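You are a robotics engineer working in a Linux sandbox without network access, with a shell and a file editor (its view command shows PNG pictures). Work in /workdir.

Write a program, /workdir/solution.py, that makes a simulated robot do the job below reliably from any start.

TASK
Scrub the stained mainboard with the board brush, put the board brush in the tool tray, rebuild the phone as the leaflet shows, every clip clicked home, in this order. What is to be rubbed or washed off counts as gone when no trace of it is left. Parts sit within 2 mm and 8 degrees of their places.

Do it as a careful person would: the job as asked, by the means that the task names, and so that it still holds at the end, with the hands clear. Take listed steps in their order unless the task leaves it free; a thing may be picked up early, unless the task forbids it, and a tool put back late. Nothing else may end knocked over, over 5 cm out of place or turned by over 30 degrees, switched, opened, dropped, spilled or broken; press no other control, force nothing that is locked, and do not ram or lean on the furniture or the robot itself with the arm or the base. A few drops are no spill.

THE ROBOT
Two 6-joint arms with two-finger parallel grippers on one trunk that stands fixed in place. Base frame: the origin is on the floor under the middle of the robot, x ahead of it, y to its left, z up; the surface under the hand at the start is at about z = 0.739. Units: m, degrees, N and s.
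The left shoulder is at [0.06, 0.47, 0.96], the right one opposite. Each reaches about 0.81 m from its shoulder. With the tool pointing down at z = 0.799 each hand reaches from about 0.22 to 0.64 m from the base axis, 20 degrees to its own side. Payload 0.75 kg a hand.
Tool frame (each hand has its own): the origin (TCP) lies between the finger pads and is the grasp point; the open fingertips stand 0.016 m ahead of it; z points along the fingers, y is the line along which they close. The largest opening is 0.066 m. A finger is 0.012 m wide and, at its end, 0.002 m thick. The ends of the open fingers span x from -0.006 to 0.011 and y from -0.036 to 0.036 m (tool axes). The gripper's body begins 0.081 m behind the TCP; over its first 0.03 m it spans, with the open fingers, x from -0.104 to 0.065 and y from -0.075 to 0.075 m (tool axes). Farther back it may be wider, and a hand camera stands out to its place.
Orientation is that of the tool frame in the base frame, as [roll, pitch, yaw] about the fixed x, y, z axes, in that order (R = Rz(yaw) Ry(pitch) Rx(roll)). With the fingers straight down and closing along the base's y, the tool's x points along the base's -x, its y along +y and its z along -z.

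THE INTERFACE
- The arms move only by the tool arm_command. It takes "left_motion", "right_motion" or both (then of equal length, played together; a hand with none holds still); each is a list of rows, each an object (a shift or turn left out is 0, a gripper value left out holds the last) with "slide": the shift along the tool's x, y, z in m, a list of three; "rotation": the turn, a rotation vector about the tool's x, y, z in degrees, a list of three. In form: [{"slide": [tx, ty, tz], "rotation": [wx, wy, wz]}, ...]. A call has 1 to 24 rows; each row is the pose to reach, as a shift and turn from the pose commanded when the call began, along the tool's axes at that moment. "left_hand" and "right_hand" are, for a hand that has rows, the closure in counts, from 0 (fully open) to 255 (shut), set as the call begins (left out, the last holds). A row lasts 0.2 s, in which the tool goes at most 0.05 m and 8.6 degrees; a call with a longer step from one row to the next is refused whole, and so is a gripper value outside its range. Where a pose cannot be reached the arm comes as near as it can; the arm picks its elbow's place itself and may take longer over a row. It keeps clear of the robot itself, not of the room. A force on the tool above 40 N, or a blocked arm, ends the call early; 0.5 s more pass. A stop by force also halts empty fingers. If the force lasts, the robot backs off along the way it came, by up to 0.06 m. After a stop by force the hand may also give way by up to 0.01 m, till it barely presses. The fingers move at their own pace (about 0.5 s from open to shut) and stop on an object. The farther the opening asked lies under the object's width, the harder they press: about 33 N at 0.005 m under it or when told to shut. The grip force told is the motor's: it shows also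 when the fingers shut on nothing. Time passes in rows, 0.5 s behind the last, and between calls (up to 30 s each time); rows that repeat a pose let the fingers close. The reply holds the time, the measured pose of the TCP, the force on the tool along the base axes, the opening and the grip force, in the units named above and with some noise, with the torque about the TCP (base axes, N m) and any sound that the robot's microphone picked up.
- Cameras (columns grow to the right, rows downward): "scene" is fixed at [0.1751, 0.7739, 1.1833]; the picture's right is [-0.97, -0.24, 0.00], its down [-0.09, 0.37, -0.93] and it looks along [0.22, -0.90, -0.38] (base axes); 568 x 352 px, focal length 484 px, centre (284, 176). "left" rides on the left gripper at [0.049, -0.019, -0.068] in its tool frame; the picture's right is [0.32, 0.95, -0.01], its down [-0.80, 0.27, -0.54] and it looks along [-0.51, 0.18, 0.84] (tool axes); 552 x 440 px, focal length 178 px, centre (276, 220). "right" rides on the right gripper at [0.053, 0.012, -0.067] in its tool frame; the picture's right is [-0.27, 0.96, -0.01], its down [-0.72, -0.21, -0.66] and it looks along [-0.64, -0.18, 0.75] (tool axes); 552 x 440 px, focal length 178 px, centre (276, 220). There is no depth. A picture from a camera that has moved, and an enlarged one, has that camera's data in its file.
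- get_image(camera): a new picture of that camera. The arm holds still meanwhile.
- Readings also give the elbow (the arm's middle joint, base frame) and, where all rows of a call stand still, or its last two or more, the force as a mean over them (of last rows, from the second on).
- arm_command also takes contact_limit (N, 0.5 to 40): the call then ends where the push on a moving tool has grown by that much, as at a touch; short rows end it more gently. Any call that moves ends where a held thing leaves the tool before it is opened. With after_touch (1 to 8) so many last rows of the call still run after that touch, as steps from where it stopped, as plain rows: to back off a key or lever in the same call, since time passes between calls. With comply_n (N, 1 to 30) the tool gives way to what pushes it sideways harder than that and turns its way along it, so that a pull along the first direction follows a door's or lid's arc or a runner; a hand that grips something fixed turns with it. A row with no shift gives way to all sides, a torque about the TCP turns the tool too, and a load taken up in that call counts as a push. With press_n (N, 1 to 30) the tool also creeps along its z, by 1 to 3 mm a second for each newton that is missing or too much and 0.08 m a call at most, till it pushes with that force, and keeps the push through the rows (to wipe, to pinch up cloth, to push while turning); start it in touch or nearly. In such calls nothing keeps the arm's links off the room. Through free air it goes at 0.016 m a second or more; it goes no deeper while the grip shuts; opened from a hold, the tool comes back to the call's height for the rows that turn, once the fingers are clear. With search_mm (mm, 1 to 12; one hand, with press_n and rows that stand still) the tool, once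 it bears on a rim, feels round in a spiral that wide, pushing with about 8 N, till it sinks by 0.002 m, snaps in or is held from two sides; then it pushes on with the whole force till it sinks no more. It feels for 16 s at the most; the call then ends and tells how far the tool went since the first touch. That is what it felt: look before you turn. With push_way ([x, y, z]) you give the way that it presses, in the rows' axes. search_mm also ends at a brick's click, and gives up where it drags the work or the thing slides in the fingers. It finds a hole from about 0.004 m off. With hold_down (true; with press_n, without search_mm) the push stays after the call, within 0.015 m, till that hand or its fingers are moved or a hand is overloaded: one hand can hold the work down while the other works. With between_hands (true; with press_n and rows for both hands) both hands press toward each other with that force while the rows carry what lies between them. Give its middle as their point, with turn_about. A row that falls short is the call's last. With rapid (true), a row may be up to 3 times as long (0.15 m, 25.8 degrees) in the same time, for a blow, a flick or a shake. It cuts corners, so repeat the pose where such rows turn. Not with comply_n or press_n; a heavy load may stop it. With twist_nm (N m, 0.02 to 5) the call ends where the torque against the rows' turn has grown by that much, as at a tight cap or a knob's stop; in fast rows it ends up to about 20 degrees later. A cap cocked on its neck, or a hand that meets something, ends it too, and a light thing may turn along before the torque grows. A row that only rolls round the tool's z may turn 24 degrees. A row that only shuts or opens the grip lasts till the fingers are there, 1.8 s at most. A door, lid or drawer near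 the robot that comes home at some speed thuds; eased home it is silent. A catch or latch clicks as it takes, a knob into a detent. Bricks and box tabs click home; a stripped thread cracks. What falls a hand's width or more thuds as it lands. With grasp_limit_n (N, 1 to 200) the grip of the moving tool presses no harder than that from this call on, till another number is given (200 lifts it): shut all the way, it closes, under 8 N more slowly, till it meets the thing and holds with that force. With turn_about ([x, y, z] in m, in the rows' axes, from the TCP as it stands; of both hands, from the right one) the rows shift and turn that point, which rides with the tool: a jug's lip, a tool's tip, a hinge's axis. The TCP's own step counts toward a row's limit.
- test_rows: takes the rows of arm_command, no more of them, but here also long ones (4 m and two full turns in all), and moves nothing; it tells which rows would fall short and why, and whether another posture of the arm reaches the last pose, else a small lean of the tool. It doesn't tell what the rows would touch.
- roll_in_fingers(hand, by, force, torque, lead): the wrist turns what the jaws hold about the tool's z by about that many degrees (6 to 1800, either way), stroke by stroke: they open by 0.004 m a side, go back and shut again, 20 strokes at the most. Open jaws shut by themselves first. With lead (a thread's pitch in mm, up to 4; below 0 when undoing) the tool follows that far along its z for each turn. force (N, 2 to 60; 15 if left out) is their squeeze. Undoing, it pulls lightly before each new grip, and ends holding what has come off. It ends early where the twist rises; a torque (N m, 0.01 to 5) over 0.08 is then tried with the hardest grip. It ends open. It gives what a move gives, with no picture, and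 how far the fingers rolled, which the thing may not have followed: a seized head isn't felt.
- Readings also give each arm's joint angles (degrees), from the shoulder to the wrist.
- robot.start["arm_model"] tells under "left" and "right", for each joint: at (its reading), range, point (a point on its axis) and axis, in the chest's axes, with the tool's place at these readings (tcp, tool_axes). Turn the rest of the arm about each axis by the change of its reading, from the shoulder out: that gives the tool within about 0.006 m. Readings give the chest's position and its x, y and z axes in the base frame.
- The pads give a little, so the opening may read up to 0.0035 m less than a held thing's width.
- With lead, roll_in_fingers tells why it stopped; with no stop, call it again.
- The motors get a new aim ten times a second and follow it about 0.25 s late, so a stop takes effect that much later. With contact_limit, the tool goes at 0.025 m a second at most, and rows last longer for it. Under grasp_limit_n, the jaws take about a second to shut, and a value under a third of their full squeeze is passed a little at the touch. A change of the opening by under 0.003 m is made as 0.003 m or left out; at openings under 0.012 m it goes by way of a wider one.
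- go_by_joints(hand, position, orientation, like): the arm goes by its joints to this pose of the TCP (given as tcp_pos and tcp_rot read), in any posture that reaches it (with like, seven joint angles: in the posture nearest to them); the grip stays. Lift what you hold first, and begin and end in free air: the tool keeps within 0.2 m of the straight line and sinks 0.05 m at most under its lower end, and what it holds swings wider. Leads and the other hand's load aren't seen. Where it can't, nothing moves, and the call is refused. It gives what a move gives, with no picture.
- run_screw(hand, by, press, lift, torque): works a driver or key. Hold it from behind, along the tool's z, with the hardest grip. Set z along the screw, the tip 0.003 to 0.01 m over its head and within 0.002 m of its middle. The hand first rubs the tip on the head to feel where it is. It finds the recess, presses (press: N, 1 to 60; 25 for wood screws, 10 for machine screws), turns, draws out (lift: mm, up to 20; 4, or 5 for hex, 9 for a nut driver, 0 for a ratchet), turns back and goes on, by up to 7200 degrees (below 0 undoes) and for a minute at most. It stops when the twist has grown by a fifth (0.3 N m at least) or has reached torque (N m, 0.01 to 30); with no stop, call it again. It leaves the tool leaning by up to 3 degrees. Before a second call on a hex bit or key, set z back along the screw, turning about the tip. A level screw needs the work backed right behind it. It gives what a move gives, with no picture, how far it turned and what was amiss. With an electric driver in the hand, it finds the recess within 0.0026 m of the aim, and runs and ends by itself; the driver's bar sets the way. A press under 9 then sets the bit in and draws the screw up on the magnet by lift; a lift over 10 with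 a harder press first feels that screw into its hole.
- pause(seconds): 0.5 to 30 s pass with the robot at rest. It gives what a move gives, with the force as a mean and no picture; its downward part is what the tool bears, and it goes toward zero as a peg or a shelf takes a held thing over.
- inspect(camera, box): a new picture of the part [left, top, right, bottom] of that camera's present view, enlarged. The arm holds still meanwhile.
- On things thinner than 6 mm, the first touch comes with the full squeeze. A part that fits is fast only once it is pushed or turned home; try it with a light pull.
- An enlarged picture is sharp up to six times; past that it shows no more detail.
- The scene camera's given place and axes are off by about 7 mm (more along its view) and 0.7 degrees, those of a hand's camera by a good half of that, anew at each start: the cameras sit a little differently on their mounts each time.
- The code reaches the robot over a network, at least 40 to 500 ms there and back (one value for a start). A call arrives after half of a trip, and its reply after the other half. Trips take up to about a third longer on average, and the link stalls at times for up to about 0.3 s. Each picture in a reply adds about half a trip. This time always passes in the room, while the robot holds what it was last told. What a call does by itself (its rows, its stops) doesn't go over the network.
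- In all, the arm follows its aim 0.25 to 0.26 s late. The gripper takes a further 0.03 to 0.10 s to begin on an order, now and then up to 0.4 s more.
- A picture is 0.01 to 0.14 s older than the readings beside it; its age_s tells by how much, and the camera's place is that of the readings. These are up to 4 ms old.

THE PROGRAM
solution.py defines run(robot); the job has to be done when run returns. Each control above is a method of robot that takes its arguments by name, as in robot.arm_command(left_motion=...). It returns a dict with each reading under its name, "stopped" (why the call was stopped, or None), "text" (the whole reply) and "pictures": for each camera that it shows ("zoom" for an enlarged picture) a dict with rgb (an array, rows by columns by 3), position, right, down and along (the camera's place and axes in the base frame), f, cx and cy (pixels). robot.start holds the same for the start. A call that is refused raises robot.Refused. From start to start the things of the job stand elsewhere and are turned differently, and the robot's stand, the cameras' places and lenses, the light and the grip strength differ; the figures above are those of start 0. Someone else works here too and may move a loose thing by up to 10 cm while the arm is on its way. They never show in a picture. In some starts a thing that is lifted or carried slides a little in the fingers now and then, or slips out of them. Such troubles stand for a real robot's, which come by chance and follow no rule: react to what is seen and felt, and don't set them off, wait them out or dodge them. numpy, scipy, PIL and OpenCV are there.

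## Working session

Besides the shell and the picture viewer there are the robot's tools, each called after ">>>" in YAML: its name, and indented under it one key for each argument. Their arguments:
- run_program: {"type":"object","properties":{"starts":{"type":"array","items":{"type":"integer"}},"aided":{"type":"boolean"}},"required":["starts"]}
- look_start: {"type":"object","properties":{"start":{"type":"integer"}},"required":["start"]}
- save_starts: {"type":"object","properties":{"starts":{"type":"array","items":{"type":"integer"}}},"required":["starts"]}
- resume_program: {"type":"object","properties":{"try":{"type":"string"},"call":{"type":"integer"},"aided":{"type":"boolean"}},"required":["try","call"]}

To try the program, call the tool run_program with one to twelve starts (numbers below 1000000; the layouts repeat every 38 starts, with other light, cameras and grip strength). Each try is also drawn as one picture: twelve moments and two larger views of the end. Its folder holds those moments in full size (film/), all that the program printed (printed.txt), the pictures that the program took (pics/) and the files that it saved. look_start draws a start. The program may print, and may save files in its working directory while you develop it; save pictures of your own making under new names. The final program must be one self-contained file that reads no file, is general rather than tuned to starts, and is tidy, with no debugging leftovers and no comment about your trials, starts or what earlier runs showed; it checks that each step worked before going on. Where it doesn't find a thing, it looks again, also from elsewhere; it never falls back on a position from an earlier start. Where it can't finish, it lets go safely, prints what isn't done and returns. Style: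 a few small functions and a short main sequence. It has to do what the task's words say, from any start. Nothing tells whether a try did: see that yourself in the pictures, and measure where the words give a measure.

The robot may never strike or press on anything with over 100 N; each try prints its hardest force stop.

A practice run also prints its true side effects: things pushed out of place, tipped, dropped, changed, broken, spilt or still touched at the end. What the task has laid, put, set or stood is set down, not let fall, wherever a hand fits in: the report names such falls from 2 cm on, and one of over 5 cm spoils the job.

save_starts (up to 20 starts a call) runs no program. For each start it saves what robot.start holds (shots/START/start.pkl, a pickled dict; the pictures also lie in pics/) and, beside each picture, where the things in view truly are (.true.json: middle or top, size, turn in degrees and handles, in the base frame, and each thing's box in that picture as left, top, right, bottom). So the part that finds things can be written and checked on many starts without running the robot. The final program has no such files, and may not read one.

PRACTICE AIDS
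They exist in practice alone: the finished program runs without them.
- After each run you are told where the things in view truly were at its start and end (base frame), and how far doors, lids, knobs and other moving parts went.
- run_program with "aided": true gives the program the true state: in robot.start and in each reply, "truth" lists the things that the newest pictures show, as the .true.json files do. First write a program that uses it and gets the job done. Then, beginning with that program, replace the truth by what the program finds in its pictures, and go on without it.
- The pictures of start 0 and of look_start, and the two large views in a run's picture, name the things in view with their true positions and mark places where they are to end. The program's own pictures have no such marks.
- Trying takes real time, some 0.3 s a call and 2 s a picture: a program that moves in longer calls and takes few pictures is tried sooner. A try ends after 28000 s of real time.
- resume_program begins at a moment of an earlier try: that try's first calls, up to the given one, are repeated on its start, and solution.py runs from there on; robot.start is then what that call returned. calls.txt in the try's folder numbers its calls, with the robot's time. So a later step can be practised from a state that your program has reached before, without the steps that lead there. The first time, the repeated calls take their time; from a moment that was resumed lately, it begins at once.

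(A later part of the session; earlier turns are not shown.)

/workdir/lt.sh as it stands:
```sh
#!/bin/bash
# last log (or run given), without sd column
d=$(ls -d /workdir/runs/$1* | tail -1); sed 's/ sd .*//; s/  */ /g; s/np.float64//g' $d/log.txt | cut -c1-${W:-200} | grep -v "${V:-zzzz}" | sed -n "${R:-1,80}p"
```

```bash
cd /workdir && V=' fit ' ./lt.sh 031_start36; V=' fit \|keepout' ./lt.sh 031_start35
```

```text
[9 6s] phone? 0.29487595 [ 475.7 67.86 748.6 0. 0. -105.6 ]
[42 50s] cal [ 0.09 0.44 -0.69 -1.45 1.9 -0.64 -0.01 -0.68 -0.28 -0.03 -0.35 -1.01 0.11 1.24 -5.11 0.32 -0.06 0.07] 743.2668317710215 [ 473.07 66.33 763.31 -0. 0. -105.47]
[75 93s] cal [-0.49 -0.2 -0.09 1.78 1.16 0.14 0.05 -0.05 0.15 -0.17 0.06 -0.04 0.66 1.15 -2.4 -0.29 -0.13 -0.42] 744.0883799300447 [ 470.3 67.54 764.13 0.03 0.01 -105.21]
[169 160s] cpu 24.345217545
[185 160s] keepout 100 [330, 330, 330, 330]
[201 160s] keepout 0 [255.0, 240.0, 225.0, 105.0]
[217 160s] keepout -150 [255.0, 240.0, 240.0, 105.0]
[233 160s] keepout -300 [240.0, 255.0, 240.0, 105.0]
[249 160s] keepout -450 [240.0, 255.0, 255.0, 105.0]
[249 160s] every row is in reach
[249 160s] right hand would fall short: row 1 (row 1: the arm would meet the robot's body; short by 0.039 m and 10.0 degrees; no clear posture reaches the last pose from here; it does with the tool tu
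[258 183s] INSPECT 18 stained mainboard h280 score 1.34 like 0.64 [401.1 381.3 17.9] off 1 tilt 1 yaw -80 true [403. 383.] 0 -81.0
[264 192s] INSPECT 19 stained mainboard h88 score 1.35 like 0.63 [400.8 381.5 16.1] off 0 tilt 1 yaw -80 true [403. 383.] 0 -81.0
[264 192s] cpu 32.083821681
[264 192s] CHECKPOINT board
[270 205s] INSPECT 20 board brush h280 score 1.41 like 0.71 [286.9 139.9 19. ] off 3 tilt 163 yaw -71 true [294. 141.] 0 -71.0
[276 215s] INSPECT 21 board brush h134 score 1.46 like 0.79 [291.8 139.9 1.3] off 2 tilt 9 yaw -70 true [294. 141.] 0 -71.0
[276 215s] plan board brush left direct [-70. 0.] [-20. 0.] 6.4 cost 0.3
[288 230s] steer 1 from [ 2.1 -1.56 -2.06 0.15 -0.54 -0.2 ] to [-0.2 0.04 -0.1 0.62 0.09 -0.34] q [ 55. 36. 94. 5. 52. -20.]
[290 232s] steer 1 from [ 2.5 -0.2 1.02 0.51 -0.3 -0.41] to [ 0.22 0.33 -0.43 0.65 0.31 -0.45] q [ 55. 37. 94. 5. 50. -20.]
[292 232s] before [-0.15 0.84 -1.24 0.91 0.13 -0.48] [ 3.6 -5.4 -4.5]
[293 235s] opening 10.4 6.4
[295 237s] TROUBLE the board brush sits askew in the fingers
[299 242s] steer 1 from [ 2.49 -2.18 -1.38 -0.38 -0.33 -0.28] to [ 1.19 -1.32 -1.23 -0.11 0.01 -0.33] q [ 49. 40. 85. 5. 56. -15.]
[300 244s] steer 0 from [ 2.6 -1.02 0.55 -0.03 -0.33 -0.46] to [ 2.6 -1.02 0.55 -0.03 -0.33 -0.46] q [ 49. 41. 85. 5. 55. -15.]
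[308 252s] INSPECT 27 board brush h134 score 1.42 like 0.74 [334.8 144.1 18.9] off 3 tilt 168 yaw -60 true [341. 144.] 0 -60.0
[315 259s] plan board brush left STOP [-59. -25.] [-38. 35.] 6.4 cost 16.9
[327 274s] steer 1 from [ 1.31 -1.02 -0.82 1.32 -0.75 0.07] to [-0.54 0.16 -1.06 1.5 -0.31 -0.23] q [ 49. 61. 48. 3. 98. -13.]
[334 280s] steer 6 from [-1.9 0.26 -0.83 1.43 -0.25 -0.34] to [-0.61 0.02 -0.47 1.21 -1.33 -0.56] q [ 49. 64. 46. 3. 99. -13.]
[336 280s] before [-1.55 0.34 2.23 2.27 1.08 0.57] [ 8.1 -9.8 -5.5]
[337 284s] opening 10.3 6.4
[342 291s] steer 2 from [ 1.33 1.34 -3.53 0.06 -0.1 0.32] to [ 2.48 0.69 0.23 -0.18 -0.24 0.37] q [39. 44. 62. -1. 38. -1.]
[344 293s] steer 1 from [ 1.47 0.81 -2.07 -0.15 0.4 0.32] to [ 0.55 0.52 0.06 -0.15 0.59 0.29] q [39. 45. 63. -1. 35. -0.]
[352 302s] INSPECT 33 board brush h134 score 0.68 like 0.5 [534.6 84.1 112.2] off 34 tilt 153 yaw -48 true [587. 78.] 173 -45.0
[365 317s] INSPECT 34 board brush h280 score 0.77 like 0.49 [547.2 103.4 55. ] off 24 tilt 169 yaw -42 true [587. 78.] 173 -45.0
[371 328s] INSPECT 35 board brush h280 score 0.83 like 0.54 [585.4 70.8 34.9] off 42 tilt 174 yaw -47 true [587. 78.] 173 -45.0
[384 347s] INSPECT 36 board brush h280 score 0.79 like 0.58 [541.4 90.8 76.6] off 22 tilt 165 yaw -43 true [587. 78.] 173 -45.0
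[390 358s] INSPECT 37 board brush h280 score 0.63 like 0.43 [549.5 110.4 32.6] off 29 tilt 157 yaw -57 true [587. 78.] 173 -45.0
[486 440s] INSPECT 38 board brush h280 score 0.76 like 0.59 [546.9 89.8 49.1] off 28 tilt 13 yaw -45 true [587. 78.] 173 -45.0
[492 452s] INSPECT 39 board brush h280 score 0.68 like 0.49 [548.5 119.5 57.3] off 14 tilt 176 yaw -42 true [587. 78.] 173 -45.0
[498 463s] INSPECT 40 board brush h280 score 1.26 like 0.59 [580.4 81.9 30.7] off 6 tilt 169 yaw -44 true [587. 78.] 173 -45.0
[504 473s] INSPECT 41 board brush h134 score 1.02 like 0.65 [552.5 130.3 112. ] off 54 tilt 136 yaw -49 true [587. 78.] 173 -45.0
[511 489s] TEXT ['stopped in row 13 (right hand): the arm was blocked (hand on something outside); the commanded pose is now the measured one']
[511 489s] TROUBLE stopped in row 13 (right hand): the arm was blocked (hand on something outside); the commanded pose is now the measured one
[523 504s] INSPECT 42 board brush h134 score 0.66 like 0.5 [558.8 82.3 45.1] off 13 tilt 8 yaw -51 true [587. 78.] 173 -45.0
[536 519s] INSPECT 43 board brush h280 score 0.79 like 0.49 [546.7 103. 51.9] off 24 tilt 167 yaw -42 true [587. 78.] 173 -45.0
[542 530s] INSPECT 44 board brush h280 score 1.26 like 0.59 [580.1 81.9 31. ] off 6 tilt 169 yaw -44 true [587. 78.] 173 -45.0
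[548 540s] INSPECT 45 board brush h134 score 0.88 like 0.65 [565.4 104.3 48.1] off 25 tilt 169 yaw -41 true [587. 78.] 173 -45.0
[561 559s] INSPECT 46 board brush h280 score 1.26 like 0.58 [580.2 81.4 30.4] off 10 tilt 169 yaw -44 true [587. 78.] 173 -45.0
[567 570s] INSPECT 47 board brush h134 score 1.02 like 0.65 [549.9 132.5 112.6] off 58 tilt 138 yaw -49 true [587. 78.] 173 -45.0
[573 581s] INSPECT 48 board brush h280 score 0.69 like 0.49 [550. 119. 56.3] off 14 tilt 176 yaw -42 true [587. 78.] 173 -45.0
[640 637s] TEXT ['stopped in row 15 (right hand): the force on the tool passed its limit at 40 N (the readings are from after the stop); the commanded pose is now the measured one']
[640 637s] TROUBLE stopped in row 15 (right hand): the force on the tool passed its limit at 40 N (the readings are from after the stop); the commanded pose is now the measured one
[652 652s] INSPECT 49 board brush h134 score 0.68 like 0.49 [558.9 84.4 43.1] off 15 tilt 13 yaw -48 true [587. 78.] 173 -45.0
[665 667s] INSPECT 50 board brush h280 score 0.70 like 0.49 [542.9 104.1 51.2] off 22 tilt 164 yaw -49 true [587. 78.] 173 -45.0
[671 678s] INSPECT 51 board brush h280 score 0.93 like 0.59 [587.2 75. 18.7] off 4 tilt 159 yaw -54 true [587. 78.] 173 -45.0
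[677 689s] INSPECT 52 board brush h134 score 1.06 like 0.66 [565.3 112.8 83.1] off 45 tilt 148 yaw -48 true [587. 78.] 173 -45.0
[690 708s] INSPECT 53 board brush h280 score 0.78 like 0.58 [542.6 90.5 75.9] off 21 tilt 165 yaw -43 true [587. 78.] 173 -45.0
[696 719s] INSPECT 54 board brush h280 score 0.69 like 0.53 [576.7 71.3 43.7] off 51 tilt 178 yaw -50 true [587. 78.] 173 -45.0
[792 802s] INSPECT 55 board brush h280 score 1.27 like 0.59 [579.9 81.6 30.7] off 7 tilt 169 yaw -44 true [587. 78.] 173 -45.0
[798 813s] INSPECT 56 board brush h134 score 0.96 like 0.65 [559.3 114.8 81.8] off 37 tilt 148 yaw -46 true [587. 78.] 173 -45.0
[804 824s] INSPECT 57 board brush h280 score 0.80 like 0.49 [552.7 108.2 32.6] off 22 tilt 150 yaw -32 true [587. 78.] 173 -45.0
[810 835s] INSPECT 58 board brush h280 score 0.93 like 0.6 [581.5 76.8 23.4] off 3 tilt 155 yaw -50 true [587. 78.] 173 -45.0
[816 846s] INSPECT 59 board brush h134 score 1.06 like 0.66 [562. 115.6 86.1] off 43 tilt 146 yaw -48 true [587. 78.] 173 -45.0
[823 861s] TEXT ['stopped in row 13 (right hand): the arm was blocked (hand on something outside); the commanded pose is now the measured one']
[823 861s] TROUBLE stopped in row 13 (right hand): the arm was blocked (hand on something outside); the commanded pose is now the measured one
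[836 876s] INSPECT 60 board brush h134 score 0.67 like 0.5 [538.3 82. 107.2] off 30 tilt 154 yaw -46 true [587. 78.] 173 -45.0
[849 892s] INSPECT 61 board brush h280 score 0.78 like 0.48 [546.3 103.4 52.6] off 23 tilt 166 yaw -42 true [587. 78.] 173 -45.0
[855 903s] INSPECT 62 board brush h280 score 0.75 like 0.59 [551.2 88.7 44.2] off 34 tilt 12 yaw -44 true [587. 78.] 173 -45.0
[868 922s] INSPECT 63 board brush h280 score 0.78 like 0.59 [543.1 90.6 75.2] off 21 tilt 165 yaw -42 true [587. 78.] 173 -45.0
[874 933s] INSPECT 64 board brush h280 score 0.63 like 0.44 [533.7 148.9 98.3] off 20 tilt 166 yaw -41 true [587. 78.] 173 -45.0
[970 1016s] INSPECT 65 board brush h280 score 0.79 like 0.59 [544.5 89. 76.1] off 31 tilt 164 yaw -43 true [587. 78.] 173 -45.0
[976 1027s] INSPECT 66 board brush h280 score 0.75 like 0.49 [551.2 114.2 40.4] off 18 tilt 152 yaw -32 true [587. 78.] 173 -45.0
[982 1038s] INSPECT 67 board brush h280 score 1.26 like 0.59 [580.5 81.6 30.5] off 6 tilt 169 yaw -44 true [587. 78.] 173 -45.0
[988 1049s] INSPECT 68 board brush h134 score 0.88 like 0.65 [560. 112.6 56. ] off 35 tilt 168 yaw -42 true [587. 78.] 173 -45.0
[995 1064s] TEXT ['stopped in row 13 (right hand): the arm was blocked (hand on something outside); the commanded pose is now the measured one']
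[995 1064s] TROUBLE stopped in row 13 (right hand): the arm was blocked (hand on something outside); the commanded pose is now the measured one
[1007 1079s] INSPECT 69 board brush h134 score 0.68 like 0.49 [536. 83.9 111.3] off 33 tilt 153 yaw -47 true [587. 78.] 173 -45.0
[1020 1094s] INSPECT 70 board brush h280 score 0.77 like 0.49 [565.1 97.5 27.7] off 38 tilt 164 yaw -51 true [587. 78.] 173 -45.0
[1026 1105s] INSPECT 71 board brush h280 score 0.77 like 0.59 [547.4 87.3 73.2] off 38 tilt 165 yaw -42 true [587. 78.] 173 -45.0
[9 7s] phone? 0.15845722 [ 425.78 -130.22 748.6 0. 0. -91.2 ]
[42 60s] cal [ 0.37 -0.09 0.11 2.23 -1.62 -0.75 0.28 -0.34 0.02 1. -0.01 1.71 -0.7 -4.5 -0.23 0.3 0.07 0.07] 732.7914011343041 [ 414.71 -158.29 752.72 -0. 0.04 -87.15]
[75 113s] cal [-0.5 -0.42 0. 0.64 0.86 -0.55 0.07 0.16 -0.02 -0.71 2.49 -0.23 -2.12 -1.87 3.55 -0.16 0.23 -0.01] 733.072441654107 [ 416.62 -162.44 752.99 0. 0.04 -87.44]
[169 207s] cpu 23.341624754
[249 207s] every row is in reach
[249 207s] right hand would fall short: row 1 (row 1: the arm would meet the robot's body; short by 0.034 m and 9.0 degrees; no clear posture reaches the last pose from here; it does with the tool tur
[258 251s] INSPECT 18 stained mainboard h280 score 1.36 like 0.63 [472.1 148.4 17.4] off 1 tilt 1 yaw -99 true [471. 143.] 0 -100.0
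[264 262s] INSPECT 19 stained mainboard h88 score 1.33 like 0.62 [471.9 148.1 16. ] off 0 tilt 1 yaw -99 true [471. 143.] 0 -100.0
[264 262s] cpu 31.176373992
[264 262s] CHECKPOINT board
[270 277s] INSPECT 20 board brush h280 score 1.35 like 0.69 [285.5 -31.3 2.3] off 4 tilt 4 yaw -111 true [285. -37.] 0 -112.0
[276 289s] INSPECT 21 board brush h134 score 1.39 like 0.72 [286. -31.9 1.4] off 1 tilt 3 yaw -111 true [285. -37.] 0 -112.0
[276 289s] plan board brush left direct [-111. 5.] [-39. 5.] 6.4 cost 0.1
[288 307s] steer 1 from [ 2.32 0.54 0.63 -0.7 -0.15 0.12] to [ 0.44 -0.05 0.58 -0.83 0.35 0.17] q [ 70. 57. 55. -1. 62. -42.]
[291 311s] steer 2 from [ 2.03 -0.39 1.65 -0.86 -0.14 0.18] to [ 0.61 0.33 -0.09 -0.75 0.25 0.16] q [ 70. 58. 55. -1. 61. -42.]
[292 311s] before [ 0.43 0.11 -0.99 -0.62 -0.52 0.25] [ 1.7 -2.7 -5.2]
[293 314s] opening 10.4 6.4
[295 316s] TROUBLE the board brush sits askew in the fingers
[298 321s] TEXT ["left hand out of reach, approached as far as the arm can: row 6 (row 6: the arm would meet the robot's body; short by 0.007 m and 0.0 degrees)"]
[300 323s] TEXT ["left hand out of reach, approached as far as the arm can: row 1 (row 1: the arm would meet the robot's body; short by 0.006 m and 0.0 degrees)"]
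[302 325s] TEXT ["left hand out of reach, approached as far as the arm can: row 1 (row 1: the arm would meet the robot's body; short by 0.009 m and 1.0 degrees)"]
[304 327s] TEXT ["left hand out of reach, approached as far as the arm can: row 1 (row 1: the arm would meet the robot's body; short by 0.009 m and 1.0 degrees)"]
[306 329s] TEXT ["left hand out of reach, approached as far as the arm can: row 1 (row 1: the arm would meet the robot's body; short by 0.011 m and 1.0 degrees)"]
[308 331s] TEXT ["left hand out of reach, approached as far as the arm can: row 1 (row 1: the arm would meet the robot's body; short by 0.013 m and 1.0 degrees)"]
[309 331s] steer 5 from [ 3.71 -2.24 -7.91 -0.05 -0.91 -0.15] to [-0.96 -1.09 -5.06 0.31 0.32 -0.32] q [ 70. 46. 78. -2. 50. -34.]
[310 333s] TEXT ["left hand out of reach, approached as far as the arm can: row 1 (row 1: the arm would meet the robot's body; short by 0.01 m and 1.0 degrees)"]
[312 335s] TEXT ["left hand out of reach, approached as far as the arm can: row 1 (row 1: the arm would meet the robot's body; short by 0.02 m and 2.0 degrees)"]
[314 337s] TEXT ["left hand out of reach, approached as far as the arm can: row 1 (row 1: the arm would meet the robot's body; short by 0.02 m and 2.0 degrees)"]
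[316 339s] TEXT ["left hand out of reach, approached as far as the arm can: row 1 (row 1: the arm would meet the robot's body; short by 0.02 m and 2.0 degrees)"]
[318 341s] TEXT ["left hand out of reach, approached as far as the arm can: row 1 (row 1: the arm would meet the robot's body; short by 0.021 m and 2.0 degrees)"]
[320 343s] TEXT ["left hand out of reach, approached as far as the arm can: row 1 (row 1: the arm would meet the robot's body; short by 0.021 m and 2.0 degrees)"]
[321 343s] steer 5 from [ -1.32 -1.18 -11.47 0.29 0.34 -0.32] to [ -4.48 -0.96 -10.61 0.33 0.77 -0.15] q [ 70. 46. 77. -2. 50. -35.]
[329 355s] INSPECT 27 board brush h134 score 1.39 like 0.7 [259.8 16.8 1.7] off 2 tilt 3 yaw -105 true [261. 12.] 0 -106.0
[329 355s] plan board brush left direct [-105. 0.] [-39. 0.] 6.4 cost 0.0
[334 366s] TEXT ["left hand out of reach, approached as far as the arm can: row 5 (row 5: the arm would meet the robot's body; short by 0.015 m and 0.0 degrees)"]
[348 380s] steer 7 from [ 5.08 0.14 10.44 -0.01 -0.94 -0.01] to [-0.13 0.17 0.29 -0.05 0.98 -0.01] q [ 68. 54. 61. 4. 69. -39.]
[350 382s] steer 1 from [ 2.34 -0.13 5.27 -0.07 0.4 -0.14] to [-0.69 0.55 -0.33 0.09 1.14 -0.23] q [ 68. 55. 61. 4. 68. -39.]
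[352 382s] before [-1.25 -0.62 -1.63 -0.83 0.85 -0.33] [ 4.2 -10.3 -5.7]
[353 386s] opening 10.4 6.4
[355 389s] TROUBLE the board brush sits askew in the fingers
[359 394s] steer 1 from [ 1.53 0.2 3.87 -0.2 -0.33 0.04] to [ 1.75 0.08 2.05 -0.21 -0.4 0.05] q [ 68. 54. 62. 4. 69. -39.]
[363 399s] steer 3 from [ 1.92 -0.28 1.47 -0.23 -0.46 0.01] to [ 0.68 0.7 -0.04 -0.11 -0.17 0.1 ] q [ 68. 54. 62. 4. 68. -39.]
[371 410s] INSPECT 33 board brush h134 score 1.39 like 0.7 [258.3 20.2 0.7] off 2 tilt 3 yaw -105 true [261. 15.] 0 -106.0
[371 410s] plan board brush left direct [-105. 0.] [-39. 0.] 6.4 cost 0.0
[376 422s] TEXT ["left hand out of reach, approached as far as the arm can: row 6 (row 6: the arm would meet the robot's body; short by 0.018 m and 0.0 degrees)"]
[385 430s] steer 3 from [ 3.41 0.01 3.34 0.12 -0.99 0.02] to [-0.64 -0.02 -0.65 0.09 0.6 -0.12] q [ 68. 53. 63. 3. 67. -39.]
[386 432s] TEXT ["left hand out of reach, approached as far as the arm can: row 4 (row 4: the arm would meet the robot's body; short by 0.003 m and 0.0 degrees)"]
[390 436s] steer 3 from [ 3.04 -0.31 -1.58 0.02 -0.05 -0.09] to [ 0.01 -0.24 0.54 0.04 0.75 -0.06] q [ 68. 54. 64. 3. 66. -39.]
[391 436s] before [ 0.12 -0.41 0.43 -0.02 0.46 -0.11] [ 3.8 -7.6 -5.7]
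[392 439s] opening 10.4 6.4
[394 441s] TROUBLE the board brush sits askew in the fingers
[397 446s] steer 0 from [ 0.98 1.91 1.2 0.12 -0.14 0.56] to [ 0.98 1.91 1.2 0.12 -0.14 0.56] q [ 68. 53. 63. 3. 68. -39.]
[402 451s] steer 4 from [ 3.25 2.02 2.98 0.14 -0.75 0.54] to [ 0.38 -0.02 -0.32 -0.45 -0.03 0.17] q [ 68. 54. 63. 3. 67. -39.]
[410 462s] INSPECT 39 board brush h134 score 1.39 like 0.7 [255.2 20. 0.4] off 6 tilt 4 yaw -105 true [260. 15.] 0 -106.0
[410 462s] plan board brush left direct [-105. 0.] [-39. 0.] 6.4 cost 0.0
[414 469s] TROUBLE the board brush is not where it was
[423 483s] INSPECT 41 board brush h134 score 0.72 like 0.5 [266.5 27.9 34.4] off 13 tilt 142 yaw 73 true [252. -53.] 0 -106.0
[436 501s] INSPECT 42 board brush h280 score 1.36 like 0.67 [242.5 -48.8 -0.7] off 2 tilt 4 yaw -107 true [252. -53.] 0 -106.0
[442 513s] INSPECT 43 board brush h134 score 1.35 like 0.67 [247.5 -47.9 -0.3] off 5 tilt 4 yaw -106 true [252. -53.] 0 -106.0
[442 513s] plan board brush left direct [-106. 10.] [-39. 10.] 6.4 cost 0.1
[447 525s] TEXT ["left hand out of reach, approached as far as the arm can: row 5 (row 5: the arm would meet the robot's body; short by 0.022 m and 0.0 degrees)"]
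[458 535s] steer 5 from [ 4.54 -2.04 4.8 0.55 -1.7 0.18] to [-0.27 0.08 -0.09 1.01 -0.27 0.19] q [ 70. 60. 48. 9. 66. -39.]
[460 538s] steer 1 from [-1.11 -0.37 1.16 0.99 -0.42 0.12] to [ 0.96 0.49 -0.25 1.18 -0.76 0.14] q [ 69. 62. 48. 9. 66. -40.]
[462 538s] before [ 0.62 1.67 -0.41 1.95 -0.21 0.02] [ 2.6 -7.5 -6.1]
[463 542s] opening 10.4 6.4
[465 544s] TROUBLE the board brush sits askew in the fingers
[469 550s] steer 1 from [ 2.85 -1.2 -0.32 -0.08 -0.1 -0.22] to [ 0.34 0. 0.58 0.18 0.62 -0.26] q [ 66. 47. 77. 11. 52. -46.]
[471 553s] steer 1 from [ 2.69 0.03 2.19 0.22 0.08 -0.35] to [ 0.87 -0.23 -0.35 0.13 0.62 -0.01] q [ 66. 47. 77. 11. 52. -46.]
[479 564s] INSPECT 49 board brush h134 score 1.39 like 0.7 [252.3 23.8 0.8] off 8 tilt 4 yaw -105 true [259. 19.] 0 -106.0
[479 564s] plan board brush left direct [-105. 0.] [-39. 0.] 6.4 cost 0.0
[484 576s] TEXT ["left hand out of reach, approached as far as the arm can: row 5 (row 5: the arm would meet the robot's body; short by 0.023 m and 0.0 degrees)"]
[492 583s] steer 2 from [ 2.38 0.38 2.73 0.28 -1. -0.03] to [-0.87 -0.13 0.62 0.12 -0. -0.03] q [ 68. 52. 65. 2. 67. -38.]
[499 591s] steer 6 from [ 1.06 -0.38 -1.35 0.12 -0.46 -0.08] to [ 0.96 -0.32 -0.62 0.13 -0.47 -0.08] q [ 68. 53. 65. 2. 66. -38.]
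[500 591s] before [ 0.91 0.55 -1.53 0.75 -0.48 -0.19] [-2. 5.1 4.2]
[501 594s] opening 10.3 6.4
[503 596s] TROUBLE the board brush sits askew in the fingers
[507 602s] steer 1 from [ 1.96 1.3 4.04 -0.13 -0.22 0.36] to [-0.64 1.22 0.41 -0.29 0.61 0.42] q [ 68. 52. 65. 1. 65. -38.]
[509 604s] steer 1 from [ 0.71 0.48 2.91 -0.33 0.44 0.34] to [ 0.42 0.69 0.14 -0.43 0.47 0.16] q [ 68. 53. 65. 1. 64. -38.]
[517 615s] INSPECT 55 board brush h134 score 1.39 like 0.7 [253.6 21. 1.6] off 6 tilt 4 yaw -105 true [262. 16.] 0 -106.0
[517 615s] plan board brush left direct [-105. 0.] [-39. 0.] 6.4 cost 0.0
```

```bash
cd /workdir && ls && wc -l src/*.py
```

```text
a3.py
a4.py
a5.py
b1.py
b10.py
b2.py
b3.py
b4.py
b5.py
b6.py
b7.py
b8.py
b9.py
ba.py
d36.py
f1.py
f2.py
geo.py
kin.py
lg.py
lib0.py
lib1.py
lt.sh
m1.py
m2.py
mk.sh
mont.py
off.py
parts0.py
pg.py
pics
runs
shots
solution.py
src
src_ctx4
st.py
start0
t1.py
t10.py
t11.py
t12.py
t13.py
t2.py
t3.py
t4.py
t5.py
t6.py
t7.py
t8.py
t9.py
truth.py
v
x1.py
x2.py
x3.py
x4.py
x5.py
x6.py
x7.py
x8.py
x_common.py
x_hand.py
  127 src/a_math.py
  224 src/b_shapes.py
  376 src/c_vision.py
   62 src/d_parts.py
  268 src/e_arm.py
  132 src/f_plan.py
  170 src/g_hand.py
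  179 src/h_bench.py
   96 src/i_job.py
  147 src/z_debug.py
 1781 total
```

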